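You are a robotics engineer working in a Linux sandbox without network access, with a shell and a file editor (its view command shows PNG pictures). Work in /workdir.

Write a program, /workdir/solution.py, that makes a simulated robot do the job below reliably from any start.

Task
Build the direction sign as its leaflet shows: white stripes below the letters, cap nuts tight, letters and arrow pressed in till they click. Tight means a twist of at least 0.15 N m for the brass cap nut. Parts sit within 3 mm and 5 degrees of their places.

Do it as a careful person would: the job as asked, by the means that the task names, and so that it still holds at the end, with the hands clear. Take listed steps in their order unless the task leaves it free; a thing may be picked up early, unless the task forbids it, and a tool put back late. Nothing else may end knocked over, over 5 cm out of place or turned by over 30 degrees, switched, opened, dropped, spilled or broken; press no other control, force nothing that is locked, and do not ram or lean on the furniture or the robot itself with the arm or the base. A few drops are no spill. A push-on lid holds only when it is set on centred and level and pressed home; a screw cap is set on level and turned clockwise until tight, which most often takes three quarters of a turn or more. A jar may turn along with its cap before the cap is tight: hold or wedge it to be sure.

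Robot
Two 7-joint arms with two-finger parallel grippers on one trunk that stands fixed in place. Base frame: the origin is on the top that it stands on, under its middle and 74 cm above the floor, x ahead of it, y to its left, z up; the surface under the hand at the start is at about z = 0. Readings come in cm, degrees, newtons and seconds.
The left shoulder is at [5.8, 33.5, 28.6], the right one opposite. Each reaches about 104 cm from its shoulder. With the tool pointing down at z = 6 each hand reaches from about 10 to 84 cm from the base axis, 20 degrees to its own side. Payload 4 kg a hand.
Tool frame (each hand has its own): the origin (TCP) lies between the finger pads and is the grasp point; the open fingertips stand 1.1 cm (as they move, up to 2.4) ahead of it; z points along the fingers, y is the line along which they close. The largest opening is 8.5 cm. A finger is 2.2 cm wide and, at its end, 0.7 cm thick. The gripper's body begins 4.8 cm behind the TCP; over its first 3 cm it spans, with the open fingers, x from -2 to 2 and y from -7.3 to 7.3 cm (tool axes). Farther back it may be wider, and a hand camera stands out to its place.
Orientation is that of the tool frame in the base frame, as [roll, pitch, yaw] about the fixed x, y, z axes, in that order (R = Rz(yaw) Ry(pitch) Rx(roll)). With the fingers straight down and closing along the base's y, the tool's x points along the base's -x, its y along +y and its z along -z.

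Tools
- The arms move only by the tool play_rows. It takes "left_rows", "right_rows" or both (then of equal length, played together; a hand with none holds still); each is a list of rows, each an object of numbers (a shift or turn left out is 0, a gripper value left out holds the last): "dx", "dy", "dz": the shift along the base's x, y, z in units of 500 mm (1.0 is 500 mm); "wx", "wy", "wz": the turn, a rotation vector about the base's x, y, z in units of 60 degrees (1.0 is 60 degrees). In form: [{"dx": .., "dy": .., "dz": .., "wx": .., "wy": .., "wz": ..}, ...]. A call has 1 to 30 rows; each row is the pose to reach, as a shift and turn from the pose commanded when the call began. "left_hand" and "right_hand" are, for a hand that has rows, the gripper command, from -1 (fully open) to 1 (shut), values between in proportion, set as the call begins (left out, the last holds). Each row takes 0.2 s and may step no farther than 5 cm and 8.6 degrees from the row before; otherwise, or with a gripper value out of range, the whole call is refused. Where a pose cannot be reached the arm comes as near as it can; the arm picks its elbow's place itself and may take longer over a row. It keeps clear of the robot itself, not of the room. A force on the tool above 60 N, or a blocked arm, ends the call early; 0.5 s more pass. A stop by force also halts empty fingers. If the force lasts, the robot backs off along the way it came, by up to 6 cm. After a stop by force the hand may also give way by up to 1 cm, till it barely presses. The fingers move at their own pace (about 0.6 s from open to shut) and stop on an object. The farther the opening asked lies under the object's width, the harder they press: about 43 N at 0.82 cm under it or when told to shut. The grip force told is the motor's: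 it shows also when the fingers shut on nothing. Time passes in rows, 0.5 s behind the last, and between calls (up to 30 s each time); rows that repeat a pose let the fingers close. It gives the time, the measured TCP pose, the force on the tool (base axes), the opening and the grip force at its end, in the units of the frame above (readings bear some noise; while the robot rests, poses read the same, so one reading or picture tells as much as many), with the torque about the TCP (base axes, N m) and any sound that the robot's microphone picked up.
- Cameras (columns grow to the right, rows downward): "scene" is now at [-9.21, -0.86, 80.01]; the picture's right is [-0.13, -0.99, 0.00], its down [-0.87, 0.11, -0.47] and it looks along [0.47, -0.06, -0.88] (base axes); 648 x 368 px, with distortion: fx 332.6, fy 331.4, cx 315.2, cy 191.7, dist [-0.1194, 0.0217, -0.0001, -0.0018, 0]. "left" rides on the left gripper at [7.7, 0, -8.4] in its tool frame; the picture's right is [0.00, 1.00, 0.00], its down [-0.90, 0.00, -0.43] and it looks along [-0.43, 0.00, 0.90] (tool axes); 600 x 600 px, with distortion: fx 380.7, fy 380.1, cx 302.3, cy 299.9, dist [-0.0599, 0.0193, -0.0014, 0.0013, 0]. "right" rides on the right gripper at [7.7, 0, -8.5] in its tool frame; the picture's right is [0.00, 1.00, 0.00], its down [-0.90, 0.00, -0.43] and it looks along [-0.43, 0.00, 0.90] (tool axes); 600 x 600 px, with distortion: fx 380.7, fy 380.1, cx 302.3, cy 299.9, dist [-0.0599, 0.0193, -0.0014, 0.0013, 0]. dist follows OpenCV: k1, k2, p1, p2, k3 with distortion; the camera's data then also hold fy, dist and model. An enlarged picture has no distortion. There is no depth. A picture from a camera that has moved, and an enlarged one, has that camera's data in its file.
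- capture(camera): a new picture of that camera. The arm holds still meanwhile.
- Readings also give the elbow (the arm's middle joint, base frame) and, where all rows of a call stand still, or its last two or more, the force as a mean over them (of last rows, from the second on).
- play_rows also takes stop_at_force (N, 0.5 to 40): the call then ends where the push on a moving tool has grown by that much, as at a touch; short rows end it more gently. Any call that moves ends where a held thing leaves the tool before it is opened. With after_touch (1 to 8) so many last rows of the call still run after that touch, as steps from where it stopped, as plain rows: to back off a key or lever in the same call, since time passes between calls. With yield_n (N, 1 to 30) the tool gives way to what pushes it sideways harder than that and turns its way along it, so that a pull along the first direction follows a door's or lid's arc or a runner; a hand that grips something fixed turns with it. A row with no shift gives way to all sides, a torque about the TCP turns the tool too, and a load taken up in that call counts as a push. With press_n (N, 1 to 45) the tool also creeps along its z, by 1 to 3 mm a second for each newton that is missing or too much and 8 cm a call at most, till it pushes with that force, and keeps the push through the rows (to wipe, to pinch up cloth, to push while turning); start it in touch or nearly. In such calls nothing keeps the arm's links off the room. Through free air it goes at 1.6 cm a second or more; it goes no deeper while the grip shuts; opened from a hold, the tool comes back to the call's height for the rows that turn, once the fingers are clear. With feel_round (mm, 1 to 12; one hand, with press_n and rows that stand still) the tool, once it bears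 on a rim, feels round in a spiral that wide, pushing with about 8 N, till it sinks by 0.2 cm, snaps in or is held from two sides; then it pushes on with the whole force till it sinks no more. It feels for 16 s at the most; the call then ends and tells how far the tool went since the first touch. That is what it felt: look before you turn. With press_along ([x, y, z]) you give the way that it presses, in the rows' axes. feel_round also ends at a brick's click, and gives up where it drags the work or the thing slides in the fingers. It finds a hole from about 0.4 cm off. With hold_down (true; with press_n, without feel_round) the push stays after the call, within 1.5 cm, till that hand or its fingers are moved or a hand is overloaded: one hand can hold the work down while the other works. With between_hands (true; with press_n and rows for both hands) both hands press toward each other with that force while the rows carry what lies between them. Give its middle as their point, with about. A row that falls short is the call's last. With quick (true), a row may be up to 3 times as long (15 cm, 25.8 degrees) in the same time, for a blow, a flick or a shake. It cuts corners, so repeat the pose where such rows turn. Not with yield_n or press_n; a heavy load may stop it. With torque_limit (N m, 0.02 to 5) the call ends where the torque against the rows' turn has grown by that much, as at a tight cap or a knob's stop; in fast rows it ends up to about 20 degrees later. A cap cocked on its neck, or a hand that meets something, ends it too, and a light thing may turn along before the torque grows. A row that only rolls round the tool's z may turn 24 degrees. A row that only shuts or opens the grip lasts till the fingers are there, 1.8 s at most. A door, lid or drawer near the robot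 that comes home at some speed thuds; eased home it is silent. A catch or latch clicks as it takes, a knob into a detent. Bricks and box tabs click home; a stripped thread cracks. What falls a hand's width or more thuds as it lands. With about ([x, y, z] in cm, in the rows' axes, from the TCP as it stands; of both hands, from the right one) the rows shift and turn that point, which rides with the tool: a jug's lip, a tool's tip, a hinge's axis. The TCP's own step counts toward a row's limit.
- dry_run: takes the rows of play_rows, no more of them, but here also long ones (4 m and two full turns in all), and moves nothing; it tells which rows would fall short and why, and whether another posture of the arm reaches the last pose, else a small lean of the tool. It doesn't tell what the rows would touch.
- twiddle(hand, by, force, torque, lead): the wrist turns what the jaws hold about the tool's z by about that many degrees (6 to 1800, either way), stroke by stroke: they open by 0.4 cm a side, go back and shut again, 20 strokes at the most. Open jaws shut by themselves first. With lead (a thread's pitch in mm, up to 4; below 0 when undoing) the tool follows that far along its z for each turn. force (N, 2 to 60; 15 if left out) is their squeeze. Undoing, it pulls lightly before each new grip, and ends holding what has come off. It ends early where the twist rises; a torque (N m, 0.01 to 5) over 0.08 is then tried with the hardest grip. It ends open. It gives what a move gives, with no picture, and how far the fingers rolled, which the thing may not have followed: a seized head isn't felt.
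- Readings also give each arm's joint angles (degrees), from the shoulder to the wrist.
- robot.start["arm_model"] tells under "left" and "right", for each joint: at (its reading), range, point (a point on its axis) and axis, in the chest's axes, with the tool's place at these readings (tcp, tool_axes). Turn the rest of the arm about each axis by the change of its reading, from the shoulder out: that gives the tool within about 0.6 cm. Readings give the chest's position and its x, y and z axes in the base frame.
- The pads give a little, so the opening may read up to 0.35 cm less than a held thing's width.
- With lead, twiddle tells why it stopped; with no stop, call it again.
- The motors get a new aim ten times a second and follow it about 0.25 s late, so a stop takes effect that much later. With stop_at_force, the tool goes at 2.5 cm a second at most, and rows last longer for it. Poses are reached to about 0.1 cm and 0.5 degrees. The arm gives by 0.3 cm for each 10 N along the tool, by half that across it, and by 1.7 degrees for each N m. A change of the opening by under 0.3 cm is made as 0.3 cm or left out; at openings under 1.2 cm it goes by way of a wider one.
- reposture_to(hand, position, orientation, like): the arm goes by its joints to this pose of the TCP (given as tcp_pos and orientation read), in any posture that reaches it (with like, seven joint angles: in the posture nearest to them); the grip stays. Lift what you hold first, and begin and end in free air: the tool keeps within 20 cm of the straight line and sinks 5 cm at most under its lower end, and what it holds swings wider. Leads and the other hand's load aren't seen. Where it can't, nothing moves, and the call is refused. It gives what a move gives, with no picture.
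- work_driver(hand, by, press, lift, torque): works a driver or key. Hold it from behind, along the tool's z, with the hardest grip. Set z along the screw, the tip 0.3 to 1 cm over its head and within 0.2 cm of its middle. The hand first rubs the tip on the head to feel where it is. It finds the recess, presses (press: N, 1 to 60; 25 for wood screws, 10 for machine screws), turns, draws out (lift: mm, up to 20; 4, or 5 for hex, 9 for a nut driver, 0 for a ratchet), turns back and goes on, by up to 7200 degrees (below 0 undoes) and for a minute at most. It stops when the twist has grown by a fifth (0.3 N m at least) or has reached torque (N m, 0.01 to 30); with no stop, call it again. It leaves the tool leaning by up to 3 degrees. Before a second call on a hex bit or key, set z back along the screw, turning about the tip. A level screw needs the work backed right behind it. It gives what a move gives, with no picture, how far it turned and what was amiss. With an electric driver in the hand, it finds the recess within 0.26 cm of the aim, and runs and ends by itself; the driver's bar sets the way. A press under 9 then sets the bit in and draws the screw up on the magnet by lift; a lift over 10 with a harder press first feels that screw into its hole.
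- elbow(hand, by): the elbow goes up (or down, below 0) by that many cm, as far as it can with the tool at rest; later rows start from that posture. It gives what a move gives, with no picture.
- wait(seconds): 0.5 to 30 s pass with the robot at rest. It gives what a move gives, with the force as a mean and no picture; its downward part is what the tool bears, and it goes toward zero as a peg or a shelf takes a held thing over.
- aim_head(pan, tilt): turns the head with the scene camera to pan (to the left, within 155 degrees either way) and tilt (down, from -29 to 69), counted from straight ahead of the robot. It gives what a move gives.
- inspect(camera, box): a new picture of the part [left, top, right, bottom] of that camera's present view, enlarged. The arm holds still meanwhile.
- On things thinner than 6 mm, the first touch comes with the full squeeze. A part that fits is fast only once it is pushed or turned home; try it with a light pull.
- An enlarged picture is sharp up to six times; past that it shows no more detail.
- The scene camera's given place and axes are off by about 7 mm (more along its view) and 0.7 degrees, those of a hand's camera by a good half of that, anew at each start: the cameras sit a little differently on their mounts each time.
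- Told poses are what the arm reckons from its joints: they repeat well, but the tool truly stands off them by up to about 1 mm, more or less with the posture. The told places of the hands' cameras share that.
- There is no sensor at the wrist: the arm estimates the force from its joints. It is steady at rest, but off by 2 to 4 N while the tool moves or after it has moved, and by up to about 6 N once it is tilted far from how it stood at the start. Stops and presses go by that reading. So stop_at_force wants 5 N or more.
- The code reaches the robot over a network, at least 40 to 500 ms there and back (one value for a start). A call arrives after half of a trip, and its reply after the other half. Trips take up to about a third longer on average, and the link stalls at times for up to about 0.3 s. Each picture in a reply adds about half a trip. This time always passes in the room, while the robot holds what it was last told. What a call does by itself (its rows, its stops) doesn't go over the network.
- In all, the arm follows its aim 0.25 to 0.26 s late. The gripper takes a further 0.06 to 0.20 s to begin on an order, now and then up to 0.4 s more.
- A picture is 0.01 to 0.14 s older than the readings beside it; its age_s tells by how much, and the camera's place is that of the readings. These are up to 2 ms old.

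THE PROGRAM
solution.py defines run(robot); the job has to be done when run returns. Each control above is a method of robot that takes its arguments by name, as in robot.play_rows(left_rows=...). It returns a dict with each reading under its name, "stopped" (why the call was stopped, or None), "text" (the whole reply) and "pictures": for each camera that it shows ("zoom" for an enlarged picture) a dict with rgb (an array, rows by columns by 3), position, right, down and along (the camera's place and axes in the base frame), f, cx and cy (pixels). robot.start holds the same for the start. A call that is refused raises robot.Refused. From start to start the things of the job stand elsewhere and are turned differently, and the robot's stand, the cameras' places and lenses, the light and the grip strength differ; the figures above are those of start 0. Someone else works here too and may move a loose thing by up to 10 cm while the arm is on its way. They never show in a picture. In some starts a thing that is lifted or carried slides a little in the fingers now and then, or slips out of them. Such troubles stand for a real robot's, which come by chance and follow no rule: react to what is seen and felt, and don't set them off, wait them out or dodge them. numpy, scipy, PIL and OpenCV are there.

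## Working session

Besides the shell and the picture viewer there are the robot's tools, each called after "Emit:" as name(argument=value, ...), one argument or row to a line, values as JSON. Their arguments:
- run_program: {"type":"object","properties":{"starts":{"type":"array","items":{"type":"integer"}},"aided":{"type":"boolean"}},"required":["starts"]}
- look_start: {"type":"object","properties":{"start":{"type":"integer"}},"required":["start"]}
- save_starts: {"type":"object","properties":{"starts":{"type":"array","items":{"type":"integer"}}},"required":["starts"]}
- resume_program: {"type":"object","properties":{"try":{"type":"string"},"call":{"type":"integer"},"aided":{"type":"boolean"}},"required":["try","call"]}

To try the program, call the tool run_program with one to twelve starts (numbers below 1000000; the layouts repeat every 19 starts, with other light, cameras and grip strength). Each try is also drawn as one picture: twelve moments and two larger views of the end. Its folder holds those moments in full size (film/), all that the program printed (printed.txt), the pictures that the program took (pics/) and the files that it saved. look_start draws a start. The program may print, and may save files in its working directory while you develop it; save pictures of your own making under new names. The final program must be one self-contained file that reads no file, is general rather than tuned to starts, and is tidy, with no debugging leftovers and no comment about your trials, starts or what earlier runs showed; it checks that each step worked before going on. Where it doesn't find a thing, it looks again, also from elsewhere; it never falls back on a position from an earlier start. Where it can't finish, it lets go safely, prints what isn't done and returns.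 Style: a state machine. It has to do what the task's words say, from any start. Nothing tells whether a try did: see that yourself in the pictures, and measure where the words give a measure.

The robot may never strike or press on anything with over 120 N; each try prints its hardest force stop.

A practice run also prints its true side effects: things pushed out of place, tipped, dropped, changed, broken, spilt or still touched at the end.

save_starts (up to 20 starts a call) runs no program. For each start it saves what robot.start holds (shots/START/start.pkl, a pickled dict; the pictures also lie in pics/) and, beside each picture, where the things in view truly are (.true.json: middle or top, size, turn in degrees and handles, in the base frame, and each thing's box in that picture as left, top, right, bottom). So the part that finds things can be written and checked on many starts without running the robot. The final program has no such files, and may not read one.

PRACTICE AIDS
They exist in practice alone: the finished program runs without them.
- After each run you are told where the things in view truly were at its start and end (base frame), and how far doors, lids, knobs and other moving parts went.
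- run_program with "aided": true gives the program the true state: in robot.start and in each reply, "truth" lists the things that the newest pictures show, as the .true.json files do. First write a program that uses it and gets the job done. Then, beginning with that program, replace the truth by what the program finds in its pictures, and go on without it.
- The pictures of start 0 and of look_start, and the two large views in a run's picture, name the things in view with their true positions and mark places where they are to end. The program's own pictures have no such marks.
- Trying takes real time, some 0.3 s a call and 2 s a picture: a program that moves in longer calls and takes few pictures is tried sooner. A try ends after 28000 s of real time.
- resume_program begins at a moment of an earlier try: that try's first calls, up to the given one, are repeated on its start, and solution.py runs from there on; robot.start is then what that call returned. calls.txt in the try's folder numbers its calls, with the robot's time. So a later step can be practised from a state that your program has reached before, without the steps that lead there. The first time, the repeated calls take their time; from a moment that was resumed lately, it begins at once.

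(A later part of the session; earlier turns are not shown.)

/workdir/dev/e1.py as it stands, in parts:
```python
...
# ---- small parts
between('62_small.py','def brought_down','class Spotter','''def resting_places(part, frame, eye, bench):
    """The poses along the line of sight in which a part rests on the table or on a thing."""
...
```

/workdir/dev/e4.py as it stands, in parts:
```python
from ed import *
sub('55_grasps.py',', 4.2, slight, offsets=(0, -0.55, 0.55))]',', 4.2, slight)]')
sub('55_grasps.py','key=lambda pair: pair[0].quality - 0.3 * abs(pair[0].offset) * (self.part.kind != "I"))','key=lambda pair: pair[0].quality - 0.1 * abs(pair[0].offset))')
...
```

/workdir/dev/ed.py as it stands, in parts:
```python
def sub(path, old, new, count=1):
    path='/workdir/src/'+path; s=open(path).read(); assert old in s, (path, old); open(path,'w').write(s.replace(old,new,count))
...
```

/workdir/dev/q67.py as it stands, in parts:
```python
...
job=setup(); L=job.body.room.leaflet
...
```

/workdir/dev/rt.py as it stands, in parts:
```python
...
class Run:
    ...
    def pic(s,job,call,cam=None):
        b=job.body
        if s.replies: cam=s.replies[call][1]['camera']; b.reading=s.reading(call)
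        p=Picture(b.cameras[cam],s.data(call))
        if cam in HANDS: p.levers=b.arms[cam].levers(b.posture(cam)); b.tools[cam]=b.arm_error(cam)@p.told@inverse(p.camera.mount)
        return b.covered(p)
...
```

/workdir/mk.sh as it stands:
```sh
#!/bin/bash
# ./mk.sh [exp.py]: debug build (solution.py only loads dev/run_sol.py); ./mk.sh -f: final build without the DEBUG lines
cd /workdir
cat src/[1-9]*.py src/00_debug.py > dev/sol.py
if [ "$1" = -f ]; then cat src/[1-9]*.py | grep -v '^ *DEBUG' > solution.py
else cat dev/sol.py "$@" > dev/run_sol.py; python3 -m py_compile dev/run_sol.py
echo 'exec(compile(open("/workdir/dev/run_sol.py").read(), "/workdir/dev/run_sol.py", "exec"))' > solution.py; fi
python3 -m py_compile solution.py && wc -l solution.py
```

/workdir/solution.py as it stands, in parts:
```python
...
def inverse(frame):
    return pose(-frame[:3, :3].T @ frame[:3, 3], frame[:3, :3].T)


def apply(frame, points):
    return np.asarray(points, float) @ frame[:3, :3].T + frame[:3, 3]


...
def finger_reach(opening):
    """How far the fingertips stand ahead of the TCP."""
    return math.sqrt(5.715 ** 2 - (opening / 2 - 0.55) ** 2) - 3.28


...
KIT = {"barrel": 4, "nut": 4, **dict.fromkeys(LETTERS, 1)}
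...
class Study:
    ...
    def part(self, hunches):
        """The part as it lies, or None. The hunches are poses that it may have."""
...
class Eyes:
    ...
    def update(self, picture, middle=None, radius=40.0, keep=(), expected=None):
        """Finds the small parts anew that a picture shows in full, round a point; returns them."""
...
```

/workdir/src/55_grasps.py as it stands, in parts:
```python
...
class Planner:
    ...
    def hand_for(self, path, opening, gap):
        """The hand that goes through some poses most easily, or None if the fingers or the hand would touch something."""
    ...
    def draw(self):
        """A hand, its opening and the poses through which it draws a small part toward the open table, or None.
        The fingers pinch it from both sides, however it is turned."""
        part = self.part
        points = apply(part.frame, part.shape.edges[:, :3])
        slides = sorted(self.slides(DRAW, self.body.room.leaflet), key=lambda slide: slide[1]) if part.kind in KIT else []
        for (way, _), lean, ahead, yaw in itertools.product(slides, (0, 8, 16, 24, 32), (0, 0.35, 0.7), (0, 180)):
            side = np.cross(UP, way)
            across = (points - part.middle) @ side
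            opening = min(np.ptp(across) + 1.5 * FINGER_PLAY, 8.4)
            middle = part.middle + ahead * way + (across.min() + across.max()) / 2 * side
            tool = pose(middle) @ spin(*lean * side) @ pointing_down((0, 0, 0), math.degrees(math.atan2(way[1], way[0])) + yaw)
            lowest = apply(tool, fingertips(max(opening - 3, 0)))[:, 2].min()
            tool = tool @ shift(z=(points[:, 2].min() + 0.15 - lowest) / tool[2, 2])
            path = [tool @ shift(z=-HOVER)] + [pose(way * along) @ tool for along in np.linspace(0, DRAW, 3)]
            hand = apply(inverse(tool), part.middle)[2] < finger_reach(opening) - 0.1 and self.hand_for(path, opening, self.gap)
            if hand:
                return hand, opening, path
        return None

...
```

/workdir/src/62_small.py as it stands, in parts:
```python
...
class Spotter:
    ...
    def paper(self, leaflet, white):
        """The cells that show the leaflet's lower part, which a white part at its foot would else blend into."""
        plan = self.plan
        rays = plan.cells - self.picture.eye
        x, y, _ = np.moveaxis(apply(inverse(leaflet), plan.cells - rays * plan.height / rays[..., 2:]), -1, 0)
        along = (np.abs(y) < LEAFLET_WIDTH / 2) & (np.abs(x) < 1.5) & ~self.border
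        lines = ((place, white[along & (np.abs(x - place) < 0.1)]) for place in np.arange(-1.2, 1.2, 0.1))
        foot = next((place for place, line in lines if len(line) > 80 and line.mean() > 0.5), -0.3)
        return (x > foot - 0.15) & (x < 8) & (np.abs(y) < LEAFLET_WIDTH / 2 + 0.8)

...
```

```bash
cd /workdir/dev && python3 - <<'E'
from ed import *
sub('55_grasps.py','''            hand = apply(inverse(tool), part.middle)[2] < finger_reach(opening) - 0.1 and self.hand_for(path, opening, self.gap)
''','''            between_pads = apply(inverse(tool), part.middle)[2] < finger_reach(opening) - 0.1
            hand = self.hand_for(path, opening, self.gap) if between_pads else None
''')
sub('62_small.py','''which a white part at its foot would else blend into''','''which a white part at its foot would otherwise blend into''')
E
cd .. && diff -r src_030 src | grep -c '^[<>]'; ./mk.sh >/dev/null; cp final_030.py solution.py; cd dev && cat > q69.py <<'E'
from rt import *
import sys,re,collections
sol.DEBUG_LEVEL=0
for name in sys.argv[1:]:
    R=Run(name); j0=R.job(R.states[1]); c=R.states[1]
    old=collections.Counter(p.kind for p in j0.bench.loose if p.kind in KIT)
    tiles=[k for k in R.files if k<=c and R.replies[k][0]=='inspect' and R.replies[k][1]['camera']=='scene']
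    j=R.job(c); j.bench.loose=[p for p in j.bench.loose if p.kind not in KIT]; j.eyes.riddles=[]; done=[]
    for k in tiles: done+=j.eyes.update(R.pic(j,k),keep=done)
    new=collections.Counter(p.kind for p in j.bench.loose if p.kind in KIT)
    moved=max(min(np.linalg.norm(p.middle-q.middle) for q in j0.bench.loose) for p in j.bench.loose)
    print(name,sum(old.values()),sum(new.values()),'lost',dict(old-new),'extra',dict(new-old),'riddles',len(j0.eyes.riddles),len(j.eyes.riddles),'max shift %.2f'%moved,flush=True)
E
(timeout 500 python3 q69.py 028_start79 028_start87 028_start90 028_start93 028_start86 025_start39 025_start44 027_start69 027_start72 > /tmp/a.txt 2>&1 & timeout 500 python3 q69.py 028_start76 028_start81 028_start83 028_start92 028_start94 027_start61 027_start63 027_start70 027_start65 > /tmp/b.txt 2>&1; wait); cat /tmp/a.txt /tmp/b.txt | cut -c1-170; timeout 200 python3 q67.py | cut -c1-60
```

```text
115
028_start79 15 15 lost {} extra {} riddles 0 0 max shift 0.00
028_start87 14 14 lost {} extra {} riddles 0 0 max shift 0.00
028_start90 16 16 lost {} extra {} riddles 3 3 max shift 0.00
028_start93 15 15 lost {} extra {} riddles 0 0 max shift 0.00
028_start86 15 15 lost {} extra {} riddles 0 0 max shift 0.00
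025_start39 14 14 lost {} extra {} riddles 3 2 max shift 0.66
025_start44 15 15 lost {} extra {} riddles 1 0 max shift 0.00
027_start69 15 15 lost {'I': 1} extra {'barrel': 1} riddles 2 0 max shift 1.83
027_start72 13 14 lost {} extra {'barrel': 1} riddles 3 1 max shift 25.29
028_start76 15 15 lost {} extra {} riddles 0 0 max shift 0.00
028_start81 15 15 lost {} extra {} riddles 1 1 max shift 0.00
028_start83 15 15 lost {} extra {} riddles 0 0 max shift 0.00
028_start92 15 15 lost {} extra {} riddles 0 0 max shift 0.00
028_start94 15 15 lost {} extra {} riddles 1 1 max shift 0.00
027_start61 14 14 lost {} extra {} riddles 1 1 max shift 0.01
027_start63 15 15 lost {} extra {} riddles 0 0 max shift 0.34
027_start70 15 15 lost {} extra {} riddles 0 0 max shift 0.01
027_start65 15 15 lost {} extra {} riddles 1 0 max shift 0.66
barrel 2 0 30 12 sweep left w 3.7 truegap 0.63 mid in tool [
barrel 2 0 0 12 sweep left w 3.1 truegap 0.59 mid in tool [-
barrel 2 0 60 -5 sweep left w 3.7 truegap 0.34 mid in tool [
barrel 2 0 90 0 sweep left w 3.0 truegap 0.63 mid in tool [-
barrel 2 0 135 -15 sweep right w 3.8 truegap 0.37 mid in too
barrel 0 0 0 5 sweep left w 3.1 truegap 0.63 mid in tool [-0
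nut 0 0 0 5 sweep left w 3.4 truegap 0.47 mid in tool [-0.35
nut 2 0 40 -8 sweep left w 3.6 truegap 0.53 mid in tool [-0.
nut 2 1 0 0 take left final=False tilt 45 q 0.54 true gap 1.
E 0 0 20 3 take right final=True tilt 0 q 1.00 true gap 0.35
I 0 0 50 3 take right final=False tilt 0 q 1.00 true gap 0.4
W 0 0 100 -10 take left final=True tilt 0 q 1.00 true gap 2.
```

```bash
cd /workdir && ./mk.sh -f && cp solution.py final_033.py && grep -n -i -E 'debug|truth|open\(|pickle|imwrite|np\.save|np\.load|start [0-9]|run 0|layout|trial|TODO' solution.py | head
```

```text
3024 solution.py
```

Emit:
run_program(
  starts=[114,115,117,118,120,121,124,125,128,131],
)

```text
start 114: the program ran to its end; ended at 1588 s after 766 calls; force stops 0; side effects: none; picture: runs/033_start114/film.png
truly, at the start (base frame, cm): dark sign backplate middle [33.3, -9.1, 2.2], turned -91.0 degrees; green sign slat middle [37.2, -38.0, 1.9], turned 0.0 degrees; blue sign slat middle [37.2, -47.0, 1.9], turned 0.0 degrees; standoff barrel middle [21.5, -16.4, 0.9], turned -173.0 degrees; standoff barrel middle [13.1, 1.3, 0.9], turned -54.0 degrees; standoff barrel middle [47.4, -1.0, 0.9], turned 20.0 degrees; standoff barrel middle [47.1, -6.9, 0.9], turned 109.0 degrees; brass cap nut middle [48.1, -14.0, 0.7], turned -158.0 degrees; brass cap nut middle [40.3, -32.3, 0.7], turned 98.0 degrees; brass cap nut middle [30.2, -57.0, 0.7], turned -40.0 degrees; brass cap nut middle [20.5, -27.5, 0.7], turned -156.0 degrees; white letter e middle [61.9, 26.9, 1.0], turned -113.0 degrees; white letter x middle [34.1, 41.6, 1.0], turned -93.0 degrees; white letter i middle [48.7, 37.1, 0.6], turned 139.0 degrees; white letter t middle [47.3, 7.8, 0.8], turned 86.0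 degrees; white letter w middle [27.6, 11.8, 0.9], turned -150.0 degrees
truly, at the end (base frame, cm): dark sign backplate middle [33.2, -9.2, 2.2], turned -91.0 degrees; green sign slat middle [37.8, -9.3, 3.3], turned -91.0 degrees; blue sign slat middle [28.8, -9.1, 3.3], turned -91.0 degrees; brass cap nut middle [37.6, -21.5, 4.3], turned -168.0 degrees; brass cap nut middle [37.9, 2.9, 4.3], turned 170.0 degrees; brass cap nut middle [28.9, 3.1, 4.3], turned 129.0 degrees; brass cap nut middle [28.6, -21.3, 4.3], turned -171.0 degrees; white letter e middle [37.8, -3.7, 3.8], turned -91.0 degrees; white letter x middle [37.8, -8.0, 3.8], turned -91.0 degrees; white letter i middle [37.7, -11.4, 3.8], turned 89.0 degrees; white letter t middle [37.7, -14.7, 3.8], turned -91.0 degrees; white letter w middle [28.9, -3.9, 3.8], turned -91.0 degrees; white letter c middle [28.8, -9.2, 3.8], turned -91.0 degrees; white pinned arrow middle [28.7, -14.9, 3.8], turned -91.0 degrees
The sign is built.

start 115: the program ran to its end; ended at 1776 s after 901 calls; force stops 0; side effects: none; picture: runs/033_start115/film.png
truly, at the start (base frame, cm): dark sign backplate middle [29.8, -27.8, 2.2], turned -17.0 degrees; green sign slat middle [37.2, -53.0, 1.9], turned 0.0 degrees; blue sign slat middle [37.2, -62.0, 1.9], turned 0.0 degrees; standoff barrel middle [38.3, -8.3, 0.9], turned 6.0 degrees; standoff barrel middle [44.2, -7.9, 0.9], turned 16.0 degrees; standoff barrel middle [50.5, 20.6, 0.9], turned 153.0 degrees; standoff barrel middle [40.3, -12.2, 0.9], turned -9.0 degrees; brass cap nut middle [36.7, -45.6, 0.7], turned -33.0 degrees; brass cap nut middle [26.9, -74.3, 0.7], turned 83.0 degrees; brass cap nut middle [38.2,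 -69.2, 0.7], turned -158.0 degrees; white letter e middle [9.6, -7.3, 1.0], turned 0.0 degrees; white letter x middle [12.0, 17.7, 1.0], turned -84.0 degrees; white letter i middle [15.8, 1.6, 0.6], turned 35.0 degrees; white letter t middle [27.5, 20.8, 0.8], turned 39.0 degrees; white letter w middle [38.5, 24.7, 0.9], turned 91.0 degrees; white letter c middle [26.5, -6.9, 0.9], turned -132.0 degrees
truly, at the end (base frame, cm): dark sign backplate middle [34.4, -27.3, 2.2], turned -15.0 degrees; green sign slat middle [35.7, -22.9, 3.3], turned -15.0 degrees; blue sign slat middle [33.3, -31.6, 3.3], turned -15.0 degrees; brass cap nut middle [45.0, -34.9, 4.3], turned -3.0 degrees; brass cap nut middle [21.5, -28.4, 4.3], turned 59.0 degrees; brass cap nut middle [23.8, -19.7, 4.3], turned -143.0 degrees; brass cap nut middle [47.4, -26.2, 4.3], turned -82.0 degrees; white letter e middle [30.3, -21.5, 3.8], turned -15.0 degrees; white letter x middle [34.4, -22.6, 3.8], turned 165.0 degrees; white letter i middle [37.7, -23.5, 3.8], turned -15.0 degrees; white letter t middle [40.9, -24.4, 3.8], turned -15.0 degrees; white letter w middle [28.3, -30.3, 3.8], turned -15.0 degrees; white letter c middle [33.4, -31.7, 3.8], turned -15.0 degrees; white pinned arrow middle [38.9, -33.1, 3.8], turned -16.0 degrees
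The sign is built.

start 117: the program ran to its end; ended at 1538 s after 791 calls; force stops 0; side effects: none; picture: runs/033_start117/film.png
truly, at the start (base frame, cm): dark sign backplate middle [33.2, -2.5, 2.2], turned -90.0 degrees; green sign slat middle [37.2, -33.0, 1.9], turned 0.0 degrees; blue sign slat middle [37.2, -42.0, 1.9], turned 0.0 degrees; standoff barrel middle [16.0, 11.2, 0.9], turned -31.0 degrees; standoff barrel middle [21.1, 12.7, 0.9], turned -75.0 degrees; standoff barrel middle [40.7, 46.9, 0.9], turned 48.0 degrees; standoff barrel middle [32.1, 42.8, 0.9], turned 73.0 degrees; brass cap nut middle [15.7, -4.1, 0.7], turned 8.0 degrees; brass cap nut middle [30.0, -23.3, 0.7], turned 134.0 degrees; brass cap nut middle [28.1, -48.9, 0.7], turned 58.0 degrees; brass cap nut middle [45.4, -14.1, 0.7], turned 6.0 degrees; white letter e middle [9.0, 17.0, 1.0], turned 20.0 degrees; white letter x middle [15.8, 16.0, 1.0], turned -99.0 degrees; white letter i middle [47.4, 8.5, 0.6], turned 158.0 degrees; white letter t middle [21.0, 23.1, 0.8], turned -179.0 degrees; white letter w middle [22.7, 41.8, 0.9], turned 0.0 degrees
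truly, at the end (base frame, cm): dark sign backplate middle [33.2, -2.4, 2.2], turned -90.0 degrees; green sign slat middle [37.8, -2.3, 3.3], turned -90.0 degrees; blue sign slat middle [28.7, -2.5, 3.3], turned -90.0 degrees; brass cap nut middle [28.7, 9.8, 4.3], turned 54.0 degrees; brass cap nut middle [28.7, -14.6, 4.3], turned 120.0 degrees; brass cap nut middle [37.7, 9.8, 4.3], turned 38.0 degrees; brass cap nut middle [37.7, -14.6, 4.3], turned -8.0 degrees; white letter e middle [37.8, 3.3, 3.8], turned -90.0 degrees; white letter x middle [37.8, -1.0, 3.8], turned -90.0 degrees; white letter i middle [37.8, -4.4, 3.8], turned -90.0 degrees; white letter t middle [37.8, -7.7, 3.8], turned -90.0 degrees; white letter w middle [28.7, 2.7, 3.8], turned -90.0 degrees; white letter c middle [28.7, -2.6, 3.8], turned -90.0 degrees; white pinned arrow middle [28.7, -8.3, 3.8], turned -89.0 degrees
The sign is built.

start 118: the program ran to its end; ended at 1682 s after 805 calls; force stops 0; side effects: none; picture: runs/033_start118/film.png
truly, at the start (base frame, cm): dark sign backplate middle [32.1, -7.0, 2.2], turned -91.0 degrees; green sign slat middle [27.2, -38.0, 1.9], turned 0.0 degrees; blue sign slat middle [27.2, -47.0, 1.9], turned 0.0 degrees; standoff barrel middle [13.1, -17.8, 0.9], turned -14.0 degrees; standoff barrel middle [14.2, 33.7, 0.9], turned 76.0 degrees; standoff barrel middle [6.4, 7.6, 0.9], turned 89.0 degrees; standoff barrel middle [43.9, 23.0, 0.9], turned -134.0 degrees; brass cap nut middle [14.6, -27.3, 0.7], turned 118.0 degrees; brass cap nut middle [24.6, -32.8, 0.7], turned 9.0 degrees; brass cap nut middle [35.8, -30.4, 0.7], turned -57.0 degrees; white letter e middle [17.9, -2.0, 1.0], turned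 -82.0 degrees; white letter x middle [1.8, 13.5, 1.0], turned -86.0 degrees; white letter i middle [46.5, 28.0, 0.6], turned -111.0 degrees; white letter t middle [12.4, 4.0, 0.8], turned -86.0 degrees; white letter w middle [16.1, 12.9, 1.2], turned -49.0 degrees; white letter c middle [9.4, -10.5, 0.9], turned 25.0 degrees
truly, at the end (base frame, cm): dark sign backplate middle [32.2, -6.9, 2.2], turned -91.0 degrees; green sign slat middle [36.7, -6.9, 3.3], turned -91.0 degrees; blue sign slat middle [27.7, -6.8, 3.3], turned -91.0 degrees; brass cap nut middle [27.9, 5.4, 4.3], turned 103.0 degrees; brass cap nut middle [36.9, 5.3, 4.3], turned -146.0 degrees; brass cap nut middle [27.5, -19.0, 4.3], turned 25.0 degrees; brass cap nut middle [36.5, -19.1, 4.3], turned -41.0 degrees; white letter e middle [36.8, -1.3, 3.8], turned -91.0 degrees; white letter x middle [36.7, -5.6, 3.8], turned -91.0 degrees; white letter i middle [36.6, -9.0, 3.8], turned 90.0 degrees; white letter t middle [36.6, -12.3, 3.8], turned -91.0 degrees; white letter w middle [27.7, -1.6, 3.8], turned -91.0 degrees; white letter c middle [27.7, -6.9, 3.8], turned -91.0 degrees; white pinned arrow middle [27.6, -12.6, 3.8], turned -91.0 degrees
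The sign is built.

start 120: the program ran to its end; ended at 1456 s after 837 calls; force stops 0; side effects: none; picture: runs/033_start120/film.png
truly, at the start (base frame, cm): dark sign backplate middle [21.8, -14.0, 2.2], turned 96.0 degrees; green sign slat middle [37.2, -43.0, 1.9], turned 0.0 degrees; blue sign slat middle [37.2, -52.0, 1.9], turned 0.0 degrees; standoff barrel middle [34.9, 5.8, 0.9], turned -40.0 degrees; standoff barrel middle [44.4, -7.4, 0.9], turned 165.0 degrees; standoff barrel middle [53.8, 20.3, 0.9], turned 46.0 degrees; standoff barrel middle [39.8, 8.0, 0.9], turned 2.0 degrees; brass cap nut middle [37.6, -17.0, 0.7], turned 6.0 degrees; brass cap nut middle [35.8, -4.1, 0.7], turned 4.0 degrees; brass cap nut middle [5.0, -21.9, 0.7], turned -145.0 degrees; brass cap nut middle [44.7, -21.4, 0.7], turned -179.0 degrees; white letter e middle [18.2, 20.3, 1.0], turned 160.0 degrees; white letter x middle [15.9, 6.6, 1.0], turned -21.0 degrees; white letter i middle [43.9, 31.4, 0.6], turned -86.0 degrees; white letter t middle [9.2, 20.0, 0.8], turned 174.0 degrees; white letter w middle [32.2, 33.3, 0.9], turned -118.0 degrees
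truly, at the end (base frame, cm): dark sign backplate middle [21.8, -13.8, 2.2], turned 95.0 degrees; green sign slat middle [26.3, -13.4, 3.3], turned -85.0 degrees; blue sign slat middle [17.4, -14.1, 3.3], turned -85.0 degrees; brass cap nut middle [27.4, -25.5, 4.3], turned -4.0 degrees; brass cap nut middle [16.3, -2.0, 4.3], turned -21.0 degrees; brass cap nut middle [25.2, -1.2, 4.3], turned -99.0 degrees; brass cap nut middle [18.5, -26.3, 4.3], turned 134.0 degrees; white letter e middle [25.8, -7.8, 3.8], turned -85.0 degrees; white letter x middle [26.2, -12.1, 3.8], turned -85.0 degrees; white letter i middle [26.5, -15.5, 3.8], turned 95.0 degrees; white letter t middle [26.8, -18.8, 3.8], turned -85.0 degrees; white letter w middle [16.9, -8.9, 3.8], turned -85.0 degrees; white letter c middle [17.4, -14.2, 3.8], turned -85.0 degrees; white pinned arrow middle [17.9, -19.9, 3.8], turned -84.0 degrees
The sign is built.

start 121: the program ran to its end; ended at 1471 s after 797 calls; force stops 0; side effects: none; picture: runs/033_start121/film.png
truly, at the start (base frame, cm): dark sign backplate middle [33.2, -12.5, 2.2], turned -90.0 degrees; green sign slat middle [37.2, -43.0, 1.9], turned 0.0 degrees; blue sign slat middle [37.2, -52.0, 1.9], turned 0.0 degrees; standoff barrel middle [49.3, -9.3, 0.9], turned 56.0 degrees; standoff barrel middle [47.2, -5.4, 0.9], turned 82.0 degrees; standoff barrel middle [20.2, -9.8, 0.9], turned -58.0 degrees; standoff barrel middle [14.0, 22.6, 0.9], turned 155.0 degrees; brass cap nut middle [29.0, -31.7, 0.7], turned -155.0 degrees; brass cap nut middle [38.5, -65.1, 0.7], turned 166.0 degrees; brass cap nut middle [46.7, -15.4, 0.7], turned 51.0 degrees; brass cap nut middle [35.9, -35.0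, 0.7], turned -156.0 degrees; white letter e middle [57.8, 13.0, 1.0], turned -145.0 degrees; white letter x middle [38.6, 32.2, 1.0], turned -125.0 degrees; white letter i middle [48.8, 6.7, 0.6], turned -173.0 degrees; white letter t middle [12.8, -10.0, 0.8], turned -14.0 degrees; white letter w middle [15.1, 14.6, 0.9], turned -11.0 degrees
truly, at the end (base frame, cm): dark sign backplate middle [33.2, -12.4, 2.2], turned -90.0 degrees; green sign slat middle [37.7, -12.3, 3.3], turned -90.0 degrees; blue sign slat middle [28.7, -12.4, 3.3], turned -90.0 degrees; brass cap nut middle [28.8, -24.7, 4.3], turned -170.0 degrees; brass cap nut middle [28.6, -0.3, 4.3], turned 152.0 degrees; brass cap nut middle [37.8, -24.6, 4.3], turned 36.0 degrees; brass cap nut middle [37.6, -0.2, 4.3], turned 171.0 degrees; white letter e middle [37.7, -6.7, 3.8], turned -90.0 degrees; white letter x middle [37.7, -11.0, 3.8], turned -90.0 degrees; white letter i middle [37.7, -14.4, 3.8], turned -89.0 degrees; white letter t middle [37.7, -17.7, 3.8], turned -90.0 degrees; white letter w middle [28.7, -7.2, 3.8], turned -89.0 degrees; white letter c middle [28.7, -12.5, 3.8], turned -89.0 degrees; white pinned arrow middle [28.7, -18.2, 3.8], turned -89.0 degrees
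The sign is built.

start 124: the program ran to its end; ended at 1397 s after 766 calls; force stops 0; side effects: none; picture: runs/033_start124/film.png
truly, at the start (base frame, cm): dark sign backplate middle [32.8, -19.4, 2.2], turned -93.0 degrees; green sign slat middle [37.2, -48.0, 1.9], turned 0.0 degrees; blue sign slat middle [37.2, -57.0, 1.9], turned 0.0 degrees; standoff barrel middle [56.9, 5.8, 0.9], turned 177.0 degrees; standoff barrel middle [39.9, 2.6, 0.9], turned 121.0 degrees; standoff barrel middle [17.6, 17.3, 0.9], turned 1.0 degrees; standoff barrel middle [11.8, 3.8, 0.9], turned -136.0 degrees; brass cap nut middle [19.1, -21.9, 0.7], turned -166.0 degrees; brass cap nut middle [14.7, -17.0, 0.7], turned 155.0 degrees; brass cap nut middle [50.0, -12.6, 0.7], turned 40.0 degrees; brass cap nut middle [47.0, -21.9, 0.7], turned -75.0 degrees; white letter e middle [50.7, 9.1, 1.4], turned 146.0 degrees; white letter x middle [14.4, 27.3, 1.0], turned 79.0 degrees; white letter i middle [49.0, 1.2, 0.6], turned -109.0 degrees; white letter t middle [22.7, 5.1, 0.8], turned 96.0 degrees; white letter w middle [35.5, 28.5, 0.9], turned 35.0 degrees
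truly, at the end (base frame, cm): dark sign backplate middle [32.8, -19.3, 2.2], turned -93.0 degrees; green sign slat middle [37.2, -19.6, 3.3], turned -93.0 degrees; blue sign slat middle [28.2, -19.0, 3.3], turned -93.0 degrees; brass cap nut middle [29.0, -6.8, 4.3], turned 178.0 degrees; brass cap nut middle [38.0, -7.4, 4.3], turned 169.0 degrees; brass cap nut middle [36.5, -31.7, 4.3], turned -6.0 degrees; brass cap nut middle [27.5, -31.2, 4.3], turned -122.0 degrees; white letter e middle [37.6, -14.0, 3.8], turned -93.0 degrees; white letter x middle [37.3, -18.3, 3.8], turned -93.0 degrees; white letter i middle [37.1, -21.7, 3.8], turned 86.0 degrees; white letter t middle [36.9, -24.9, 3.8], turned -93.0 degrees; white letter w middle [28.5, -13.8, 3.8], turned -93.0 degrees; white letter c middle [28.2, -19.1, 3.8], turned -93.0 degrees; white pinned arrow middle [27.9, -24.8, 3.8], turned -93.0 degrees
The sign is built.

start 125: the program ran to its end; ended at 1332 s after 780 calls; force stops 0; side effects: none; picture: runs/033_start125/film.png
truly, at the start (base frame, cm): dark sign backplate middle [27.3, 4.1, 2.2], turned -63.0 degrees; green sign slat middle [37.2, -23.0, 1.9], turned 0.0 degrees; blue sign slat middle [37.2, -32.0, 1.9], turned 0.0 degrees; standoff barrel middle [14.5, 27.4, 0.9], turned 47.0 degrees; standoff barrel middle [14.5, 31.3, 0.9], turned -174.0 degrees; standoff barrel middle [57.5, 31.7, 0.9], turned -109.0 degrees; brass cap nut middle [20.7, -20.1, 0.7], turned 109.0 degrees; brass cap nut middle [20.0, -30.5, 0.7], turned 119.0 degrees; brass cap nut middle [33.2, -42.3, 0.7], turned -54.0 degrees; brass cap nut middle [12.5, -21.6, 0.7], turned 13.0 degrees; white letter e middle [38.5, 29.0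, 1.3], turned -56.0 degrees; white letter x middle [54.3, 40.3, 1.0], turned -17.0 degrees; white letter i middle [33.4, 55.9, 0.6], turned 84.0 degrees; white letter t middle [16.4, 35.7, 0.8], turned -72.0 degrees; white letter w middle [34.4, 50.4, 0.9], turned 19.0 degrees; white letter c middle [27.0, 35.0, 1.6], turned -90.0 degrees
truly, at the end (base frame, cm): dark sign backplate middle [27.3, 4.1, 2.2], turned -63.0 degrees; green sign slat middle [31.3, 6.2, 3.3], turned -63.0 degrees; blue sign slat middle [23.3, 2.1, 3.3], turned -63.0 degrees; brass cap nut middle [28.8, -8.8, 4.3], turned 96.0 degrees; brass cap nut middle [25.9, 17.1, 4.3], turned 71.0 degrees; brass cap nut middle [17.8, 13.0, 4.3], turned -39.0 degrees; brass cap nut middle [36.8, -4.7, 4.3], turned 59.0 degrees; white letter e middle [28.8, 11.2, 3.8], turned -63.0 degrees; white letter x middle [30.8, 7.3, 3.8], turned -63.0 degrees; white letter i middle [32.3, 4.3, 3.8], turned -63.0 degrees; white letter t middle [33.8, 1.3, 3.8], turned -63.0 degrees; white letter w middle [21.0, 6.8, 3.8], turned -64.0 degrees; white letter c middle [23.4, 2.0, 3.8], turned -63.0 degrees; white pinned arrow middle [25.9, -3.1, 3.8], turned -63.0 degrees
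The sign is built.

start 128: the program ran to its end; ended at 1765 s after 876 calls; force stops 0; side effects: none; picture: runs/033_start128/film.png
truly, at the start (base frame, cm): dark sign backplate middle [34.3, -2.9, 2.2], turned -93.0 degrees; green sign slat middle [37.2, -33.0, 1.9], turned 0.0 degrees; blue sign slat middle [37.2, -42.0, 1.9], turned 0.0 degrees; standoff barrel middle [10.3, -1.1, 0.9], turned 4.0 degrees; standoff barrel middle [16.7, 1.3, 0.9], turned 112.0 degrees; standoff barrel middle [8.3, 19.3, 0.9], turned 70.0 degrees; standoff barrel middle [14.9, 19.3, 0.9], turned -28.0 degrees; brass cap nut middle [46.9, -23.9, 0.7], turned 124.0 degrees; brass cap nut middle [56.1, -33.7, 0.7], turned -86.0 degrees; brass cap nut middle [16.0, -26.8, 0.7], turned -102.0 degrees; brass cap nut middle [30.1, -52.6, 0.7], turned -105.0 degrees; white letter e middle [46.9, 39.9, 1.0], turned 136.0 degrees; white letter x middle [51.3, 33.7, 1.1], turned 16.0 degrees; white letter i middle [62.6, 34.3, 0.6], turned 22.0 degrees; white letter t middle [32.2, 41.1, 0.8], turned -46.0 degrees; white letter w middle [47.6, 18.1, 0.9], turned 119.0 degrees
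truly, at the end (base frame, cm): dark sign backplate middle [34.2, -2.9, 2.2], turned -92.0 degrees; green sign slat middle [38.6, -3.0, 3.3], turned -92.0 degrees; blue sign slat middle [29.7, -2.7, 3.3], turned -92.0 degrees; brass cap nut middle [38.2, -15.2, 4.3], turned 140.0 degrees; brass cap nut middle [39.1, 9.1, 4.3], turned -10.0 degrees; brass cap nut middle [29.2, -14.9, 4.3], turned -116.0 degrees; brass cap nut middle [30.2, 9.5, 4.3], turned 19.0 degrees; white letter e middle [38.9, 2.6, 3.8], turned -92.0 degrees; white letter x middle [38.7, -1.7, 3.8], turned -92.0 degrees; white letter i middle [38.6, -5.1, 3.8], turned -92.0 degrees; white letter t middle [38.4, -8.4, 3.8], turned -92.0 degrees; white letter w middle [29.9, 2.5, 3.8], turned -92.0 degrees; white letter c middle [29.7, -2.8, 3.8], turned -92.0 degrees; white pinned arrow middle [29.5, -8.4, 3.8], turned -92.0 degrees
The sign is built.

start 131: the program ran to its end; ended at 1442 s after 801 calls; force stops 0; side effects: none; picture: runs/033_start131/film.png
truly, at the start (base frame, cm): dark sign backplate middle [33.2, -2.5, 2.2], turned -90.0 degrees; green sign slat middle [37.2, -33.0, 1.9], turned 0.0 degrees; blue sign slat middle [37.2, -42.0, 1.9], turned 0.0 degrees; standoff barrel middle [47.6, 17.8, 0.9], turned 11.0 degrees; standoff barrel middle [47.6, -6.4, 0.9], turned 51.0 degrees; standoff barrel middle [19.4, 14.8, 0.9], turned -42.0 degrees; standoff barrel middle [18.6, 20.1, 0.9], turned -126.0 degrees; brass cap nut middle [20.6, -1.6, 0.7], turned -93.0 degrees; brass cap nut middle [16.6, -29.0, 0.7], turned 69.0 degrees; brass cap nut middle [22.1, -27.8, 0.7], turned -99.0 degrees; brass cap nut middle [46.3, -17.3, 0.7], turned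 -108.0 degrees; white letter e middle [39.6, 18.3, 1.0], turned 179.0 degrees; white letter x middle [12.4, 3.3, 1.0], turned -140.0 degrees; white letter i middle [47.9, 40.8, 0.6], turned -6.0 degrees; white letter t middle [33.6, 44.0, 0.8], turned 97.0 degrees; white letter w middle [48.6, 2.5, 0.9], turned 83.0 degrees
truly, at the end (base frame, cm): dark sign backplate middle [33.1, -2.5, 2.2], turned -90.0 degrees; green sign slat middle [37.6, -2.6, 3.3], turned -90.0 degrees; blue sign slat middle [28.6, -2.6, 3.3], turned -90.0 degrees; brass cap nut middle [28.6, 9.6, 4.3], turned -77.0 degrees; brass cap nut middle [37.6, 9.7, 4.3], turned 150.0 degrees; brass cap nut middle [28.7, -14.8, 4.3], turned -84.0 degrees; brass cap nut middle [37.7, -14.7, 4.3], turned -123.0 degrees; white letter e middle [37.6, 3.0, 3.8], turned -90.0 degrees; white letter x middle [37.6, -1.3, 3.8], turned -90.0 degrees; white letter i middle [37.6, -4.7, 3.8], turned 90.0 degrees; white letter t middle [37.6, -8.0, 3.8], turned -90.0 degrees; white letter w middle [28.6, 2.6, 3.8], turned -90.0 degrees; white letter c middle [28.6, -2.7, 3.8], turned -90.0 degrees; white pinned arrow middle [28.6, -8.4, 3.8], turned -90.0 degrees
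The sign is built.
```

```bash
cd /workdir && cmp solution.py final_033.py && echo same && ls runs | grep 033 && for d in runs/033_*; do echo $d; tail -n 3 $d/printed.txt; wc -l $d/calls.txt; done
```

```text
same
033_start114
033_start115
033_start117
033_start118
033_start120
033_start121
033_start124
033_start125
033_start128
033_start131
runs/033_start114
The sign is built.
766 runs/033_start114/calls.txt
runs/033_start115
The sign is built.
901 runs/033_start115/calls.txt
runs/033_start117
The sign is built.
791 runs/033_start117/calls.txt
runs/033_start118
The sign is built.
805 runs/033_start118/calls.txt
runs/033_start120
The sign is built.
835 runs/033_start120/calls.txt
runs/033_start121
The sign is built.
797 runs/033_start121/calls.txt
runs/033_start124
The sign is built.
766 runs/033_start124/calls.txt
runs/033_start125
The sign is built.
780 runs/033_start125/calls.txt
runs/033_start128
The sign is built.
876 runs/033_start128/calls.txt
runs/033_start131
The sign is built.
801 runs/033_start131/calls.txt
```

View /workdir/runs/033_start115/film.png

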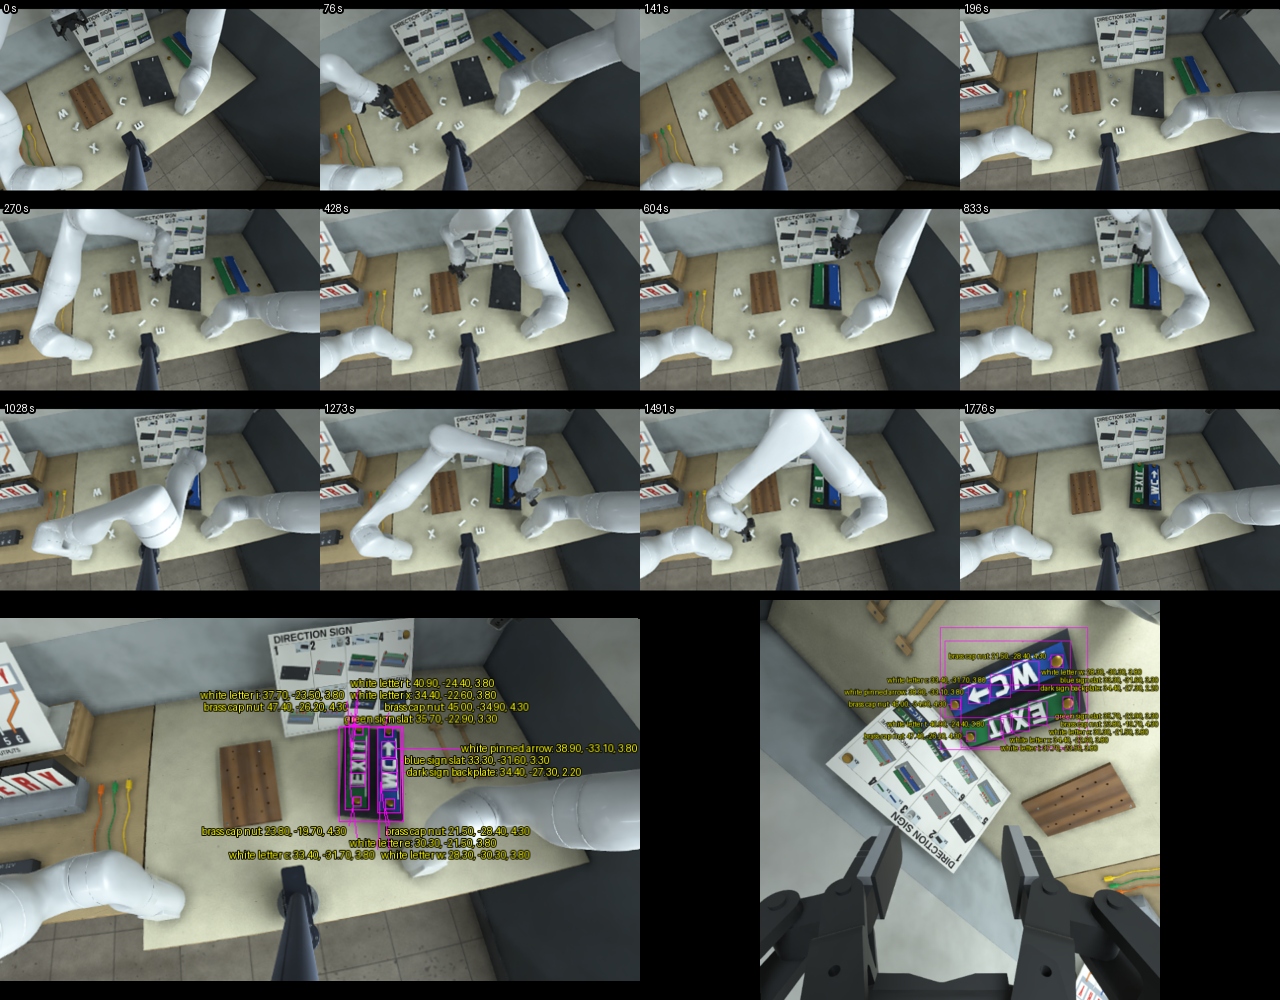

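```bash
cd /workdir && ls runs/033_start115 && head -n 5 runs/033_start115/calls.txt | cut -c1-300 && sed -n 300,320p runs/033_start115/calls.txt | cut -c1-260; for d in runs/033_*; do echo $d $(grep -ciE "left the tool|leaves|slip|thud|lost|drop" $d/calls.txt); done
```

```text
calls.txt
film
film.png
pics
printed.txt
solution.py
1 3.5 s reposture_to
2 10.3 s play_rows
3 13.3 s play_rows
4 14.5 s play_rows
5 14.8 s capture
300 551.0 s inspect
301 551.4 s capture
302 553.1 s play_rows
303 555.1 s play_rows
304 573.7 s play_rows
305 575.2 s play_rows
306 576.6 s play_rows
307 576.9 s inspect
308 578.2 s play_rows
309 580.0 s play_rows
310 581.1 s play_rows
311 581.4 s capture
312 583.4 s play_rows
313 583.7 s inspect
314 588.5 s play_rows
315 588.8 s inspect
316 591.7 s play_rows
317 593.6 s play_rows
318 593.9 s inspect
319 596.9 s play_rows
320 598.7 s play_rows
runs/033_start114 0
runs/033_start115 0
runs/033_start117 0
runs/033_start118 0
runs/033_start120 0
runs/033_start121 0
runs/033_start124 0
runs/033_start125 0
runs/033_start128 0
runs/033_start131 0
```

View /workdir/runs/033_start128/film.png

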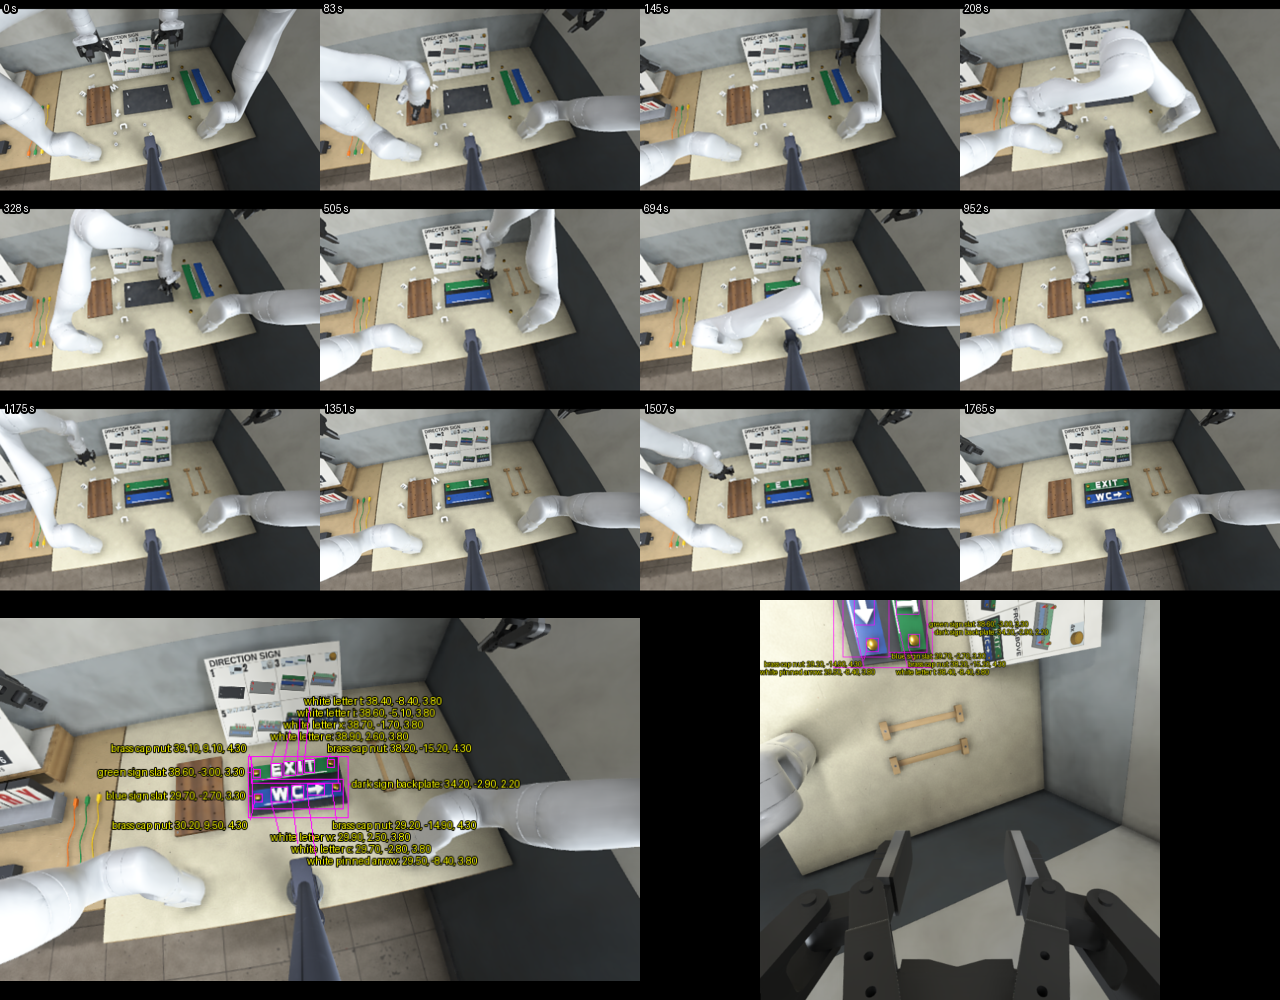

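```bash
cd /workdir && cat dev/P; awk '$2>1060 && $2<1330' runs/033_start128/calls.txt | awk '{printf "%s:%s:%s  ", $1,$2,$4} END{print ""}'; ls runs/033_start128/pics | grep png | awk -F_ '$1>=480 && $1<=680' | tr '\n' ' '
```

```text
#!/usr/bin/env python3
# P run call... : montage of the pictures taken at these calls (a-b = range), with the camera's place
import sys,cv2,glob,os,json
sys.path.insert(0,'/workdir/dev'); from mont import mont
d='/workdir/runs/'+sys.argv[1]
pc=[int(l.split()[0]) for l in open(d+'/calls.txt') if l.split()[-1] in('capture','inspect')]
fs=[f for f in sorted(glob.glob(d+'/pics/*.png'),key=lambda f:int(os.path.basename(f).split('_')[0])) if not os.path.basename(f).startswith('000')]
F=dict(zip(pc,fs)); want=[]
for a in sys.argv[2:]:
    lo,_,hi=a.partition('-'); want+=[c for c in pc if int(lo)<=c<=int(hi or lo)]
print(len(pc),len(fs),want)
mont([cv2.imread(F[c])[:,:,::-1] for c in want],'/workdir/view/a.png',cols=int(os.environ.get('C',4)),size=int(os.environ.get('S',380)),labels=[f"{c} {[round(x) for x in json.load(open(F[c][:-3]+'json'))['position']]}" for c in want])
510:1062.9:play_rows  511:1065.2:play_rows  512:1069.2:play_rows  513:1070.4:play_rows  514:1074.2:play_rows  515:1076.1:play_rows  516:1080.4:play_rows  517:1081.7:play_rows  518:1085.9:play_rows  519:1087.5:play_rows  520:1091.3:play_rows  521:1092.5:play_rows  522:1096.3:play_rows  523:1097.8:play_rows  524:1102.1:play_rows  525:1103.4:play_rows  526:1106.0:play_rows  527:1107.6:play_rows  528:1110.5:play_rows  529:1110.7:inspect  530:1112.1:play_rows  531:1116.2:play_rows  532:1117.5:play_rows  533:1121.5:play_rows  534:1122.8:play_rows  535:1125.1:play_rows  536:1126.7:play_rows  537:1129.5:play_rows  538:1129.8:inspect  539:1131.4:play_rows  540:1131.6:inspect  541:1135.4:play_rows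  542:1138.3:play_rows  543:1139.5:play_rows  544:1139.7:inspect  545:1142.0:play_rows  546:1142.2:inspect  547:1144.3:play_rows  548:1146.1:play_rows  549:1150.7:reposture_to  550:1157.7:play_rows  551:1158.6:play_rows  552:1159.7:play_rows  553:1160.0:inspect  554:1161.8:play_rows  555:1163.0:play_rows  556:1163.2:inspect  557:1165.2:play_rows  558:1175.2:reposture_to  559:1176.4:play_rows  560:1176.7:inspect  561:1179.1:play_rows  562:1184.7:play_rows  563:1184.9:inspect  564:1186.9:play_rows  565:1187.1:inspect  566:1190.8:play_rows  567:1191.0:inspect  568:1192.5:play_rows  569:1194.9:play_rows  570:1196.0:play_rows  571:1196.3:inspect  572:1209.0:play_rows  573:1213.6:reposture_to  574:1215.3:play_rows  575:1216.6:play_rows  576:1216.8:inspect  577:1219.0:play_rows  578:1220.8:play_rows  579:1222.4:play_rows  580:1223.8:play_rows  581:1225.3:play_rows  582:1226.6:play_rows  583:1226.9:inspect  584:1228.7:play_rows  585:1228.9:inspect  586:1231.4:play_rows  587:1231.6:inspect  588:1259.8:play_rows  589:1262.5:play_rows  590:1264.6:play_rows  591:1269.4:play_rows  592:1270.5:play_rows  593:1270.8:inspect  594:1272.8:play_rows  595:1275.9:play_rows  596:1276.2:inspect  597:1278.1:play_rows  598:1279.8:play_rows  599:1281.6:play_rows  600:1283.0:play_rows  601:1285.0:reposture_to  602:1287.2:play_rows  603:1288.5:play_rows  604:1288.7:inspect  605:1289.7:capture  606:1291.2:play_rows  607:1292.3:play_rows  608:1292.6:inspect  609:1292.9:capture  610:1294.5:play_rows  611:1296.4:play_rows  612:1297.7:play_rows  613:1299.0:play_rows  614:1299.3:inspect  615:1301.4:play_rows  616:1301.6:capture  617:1303.5:play_rows  618:1303.7:inspect  619:1305.3:play_rows  620:1305.6:inspect  621:1316.0:play_rows  622:1316.2:inspect  623:1318.7:play_rows  624:1318.9:inspect  
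504_zoom.png 514_zoom.png 516_zoom.png 519_zoom.png 521_zoom.png 528_zoom.png 529_right.png 532_zoom.png 533_right.png 577_zoom.png 587_zoom.png 589_zoom.png 593_zoom.png 595_zoom.png 602_zoom.png 605_zoom.png 610_zoom.png 613_zoom.png 615_zoom.png 617_zoom.png 621_zoom.png 626_zoom.png 633_zoom.png 635_zoom.png 637_zoom.png 644_zoom.png 647_zoom.png 655_zoom.png 656_left.png 659_zoom.png 660_left.png 665_zoom.png 667_left.png 669_zoom.png 671_zoom.png 673_zoom.png 675_zoom.png 679_zoom.png 
```

```bash
cd /workdir && C=5 S=300 dev/P 033_start128 544-624
```

```text
222 222 [544, 546, 553, 556, 560, 563, 565, 567, 571, 576, 583, 585, 587, 593, 596, 604, 605, 608, 609, 614, 616, 618, 620, 622, 624]
```

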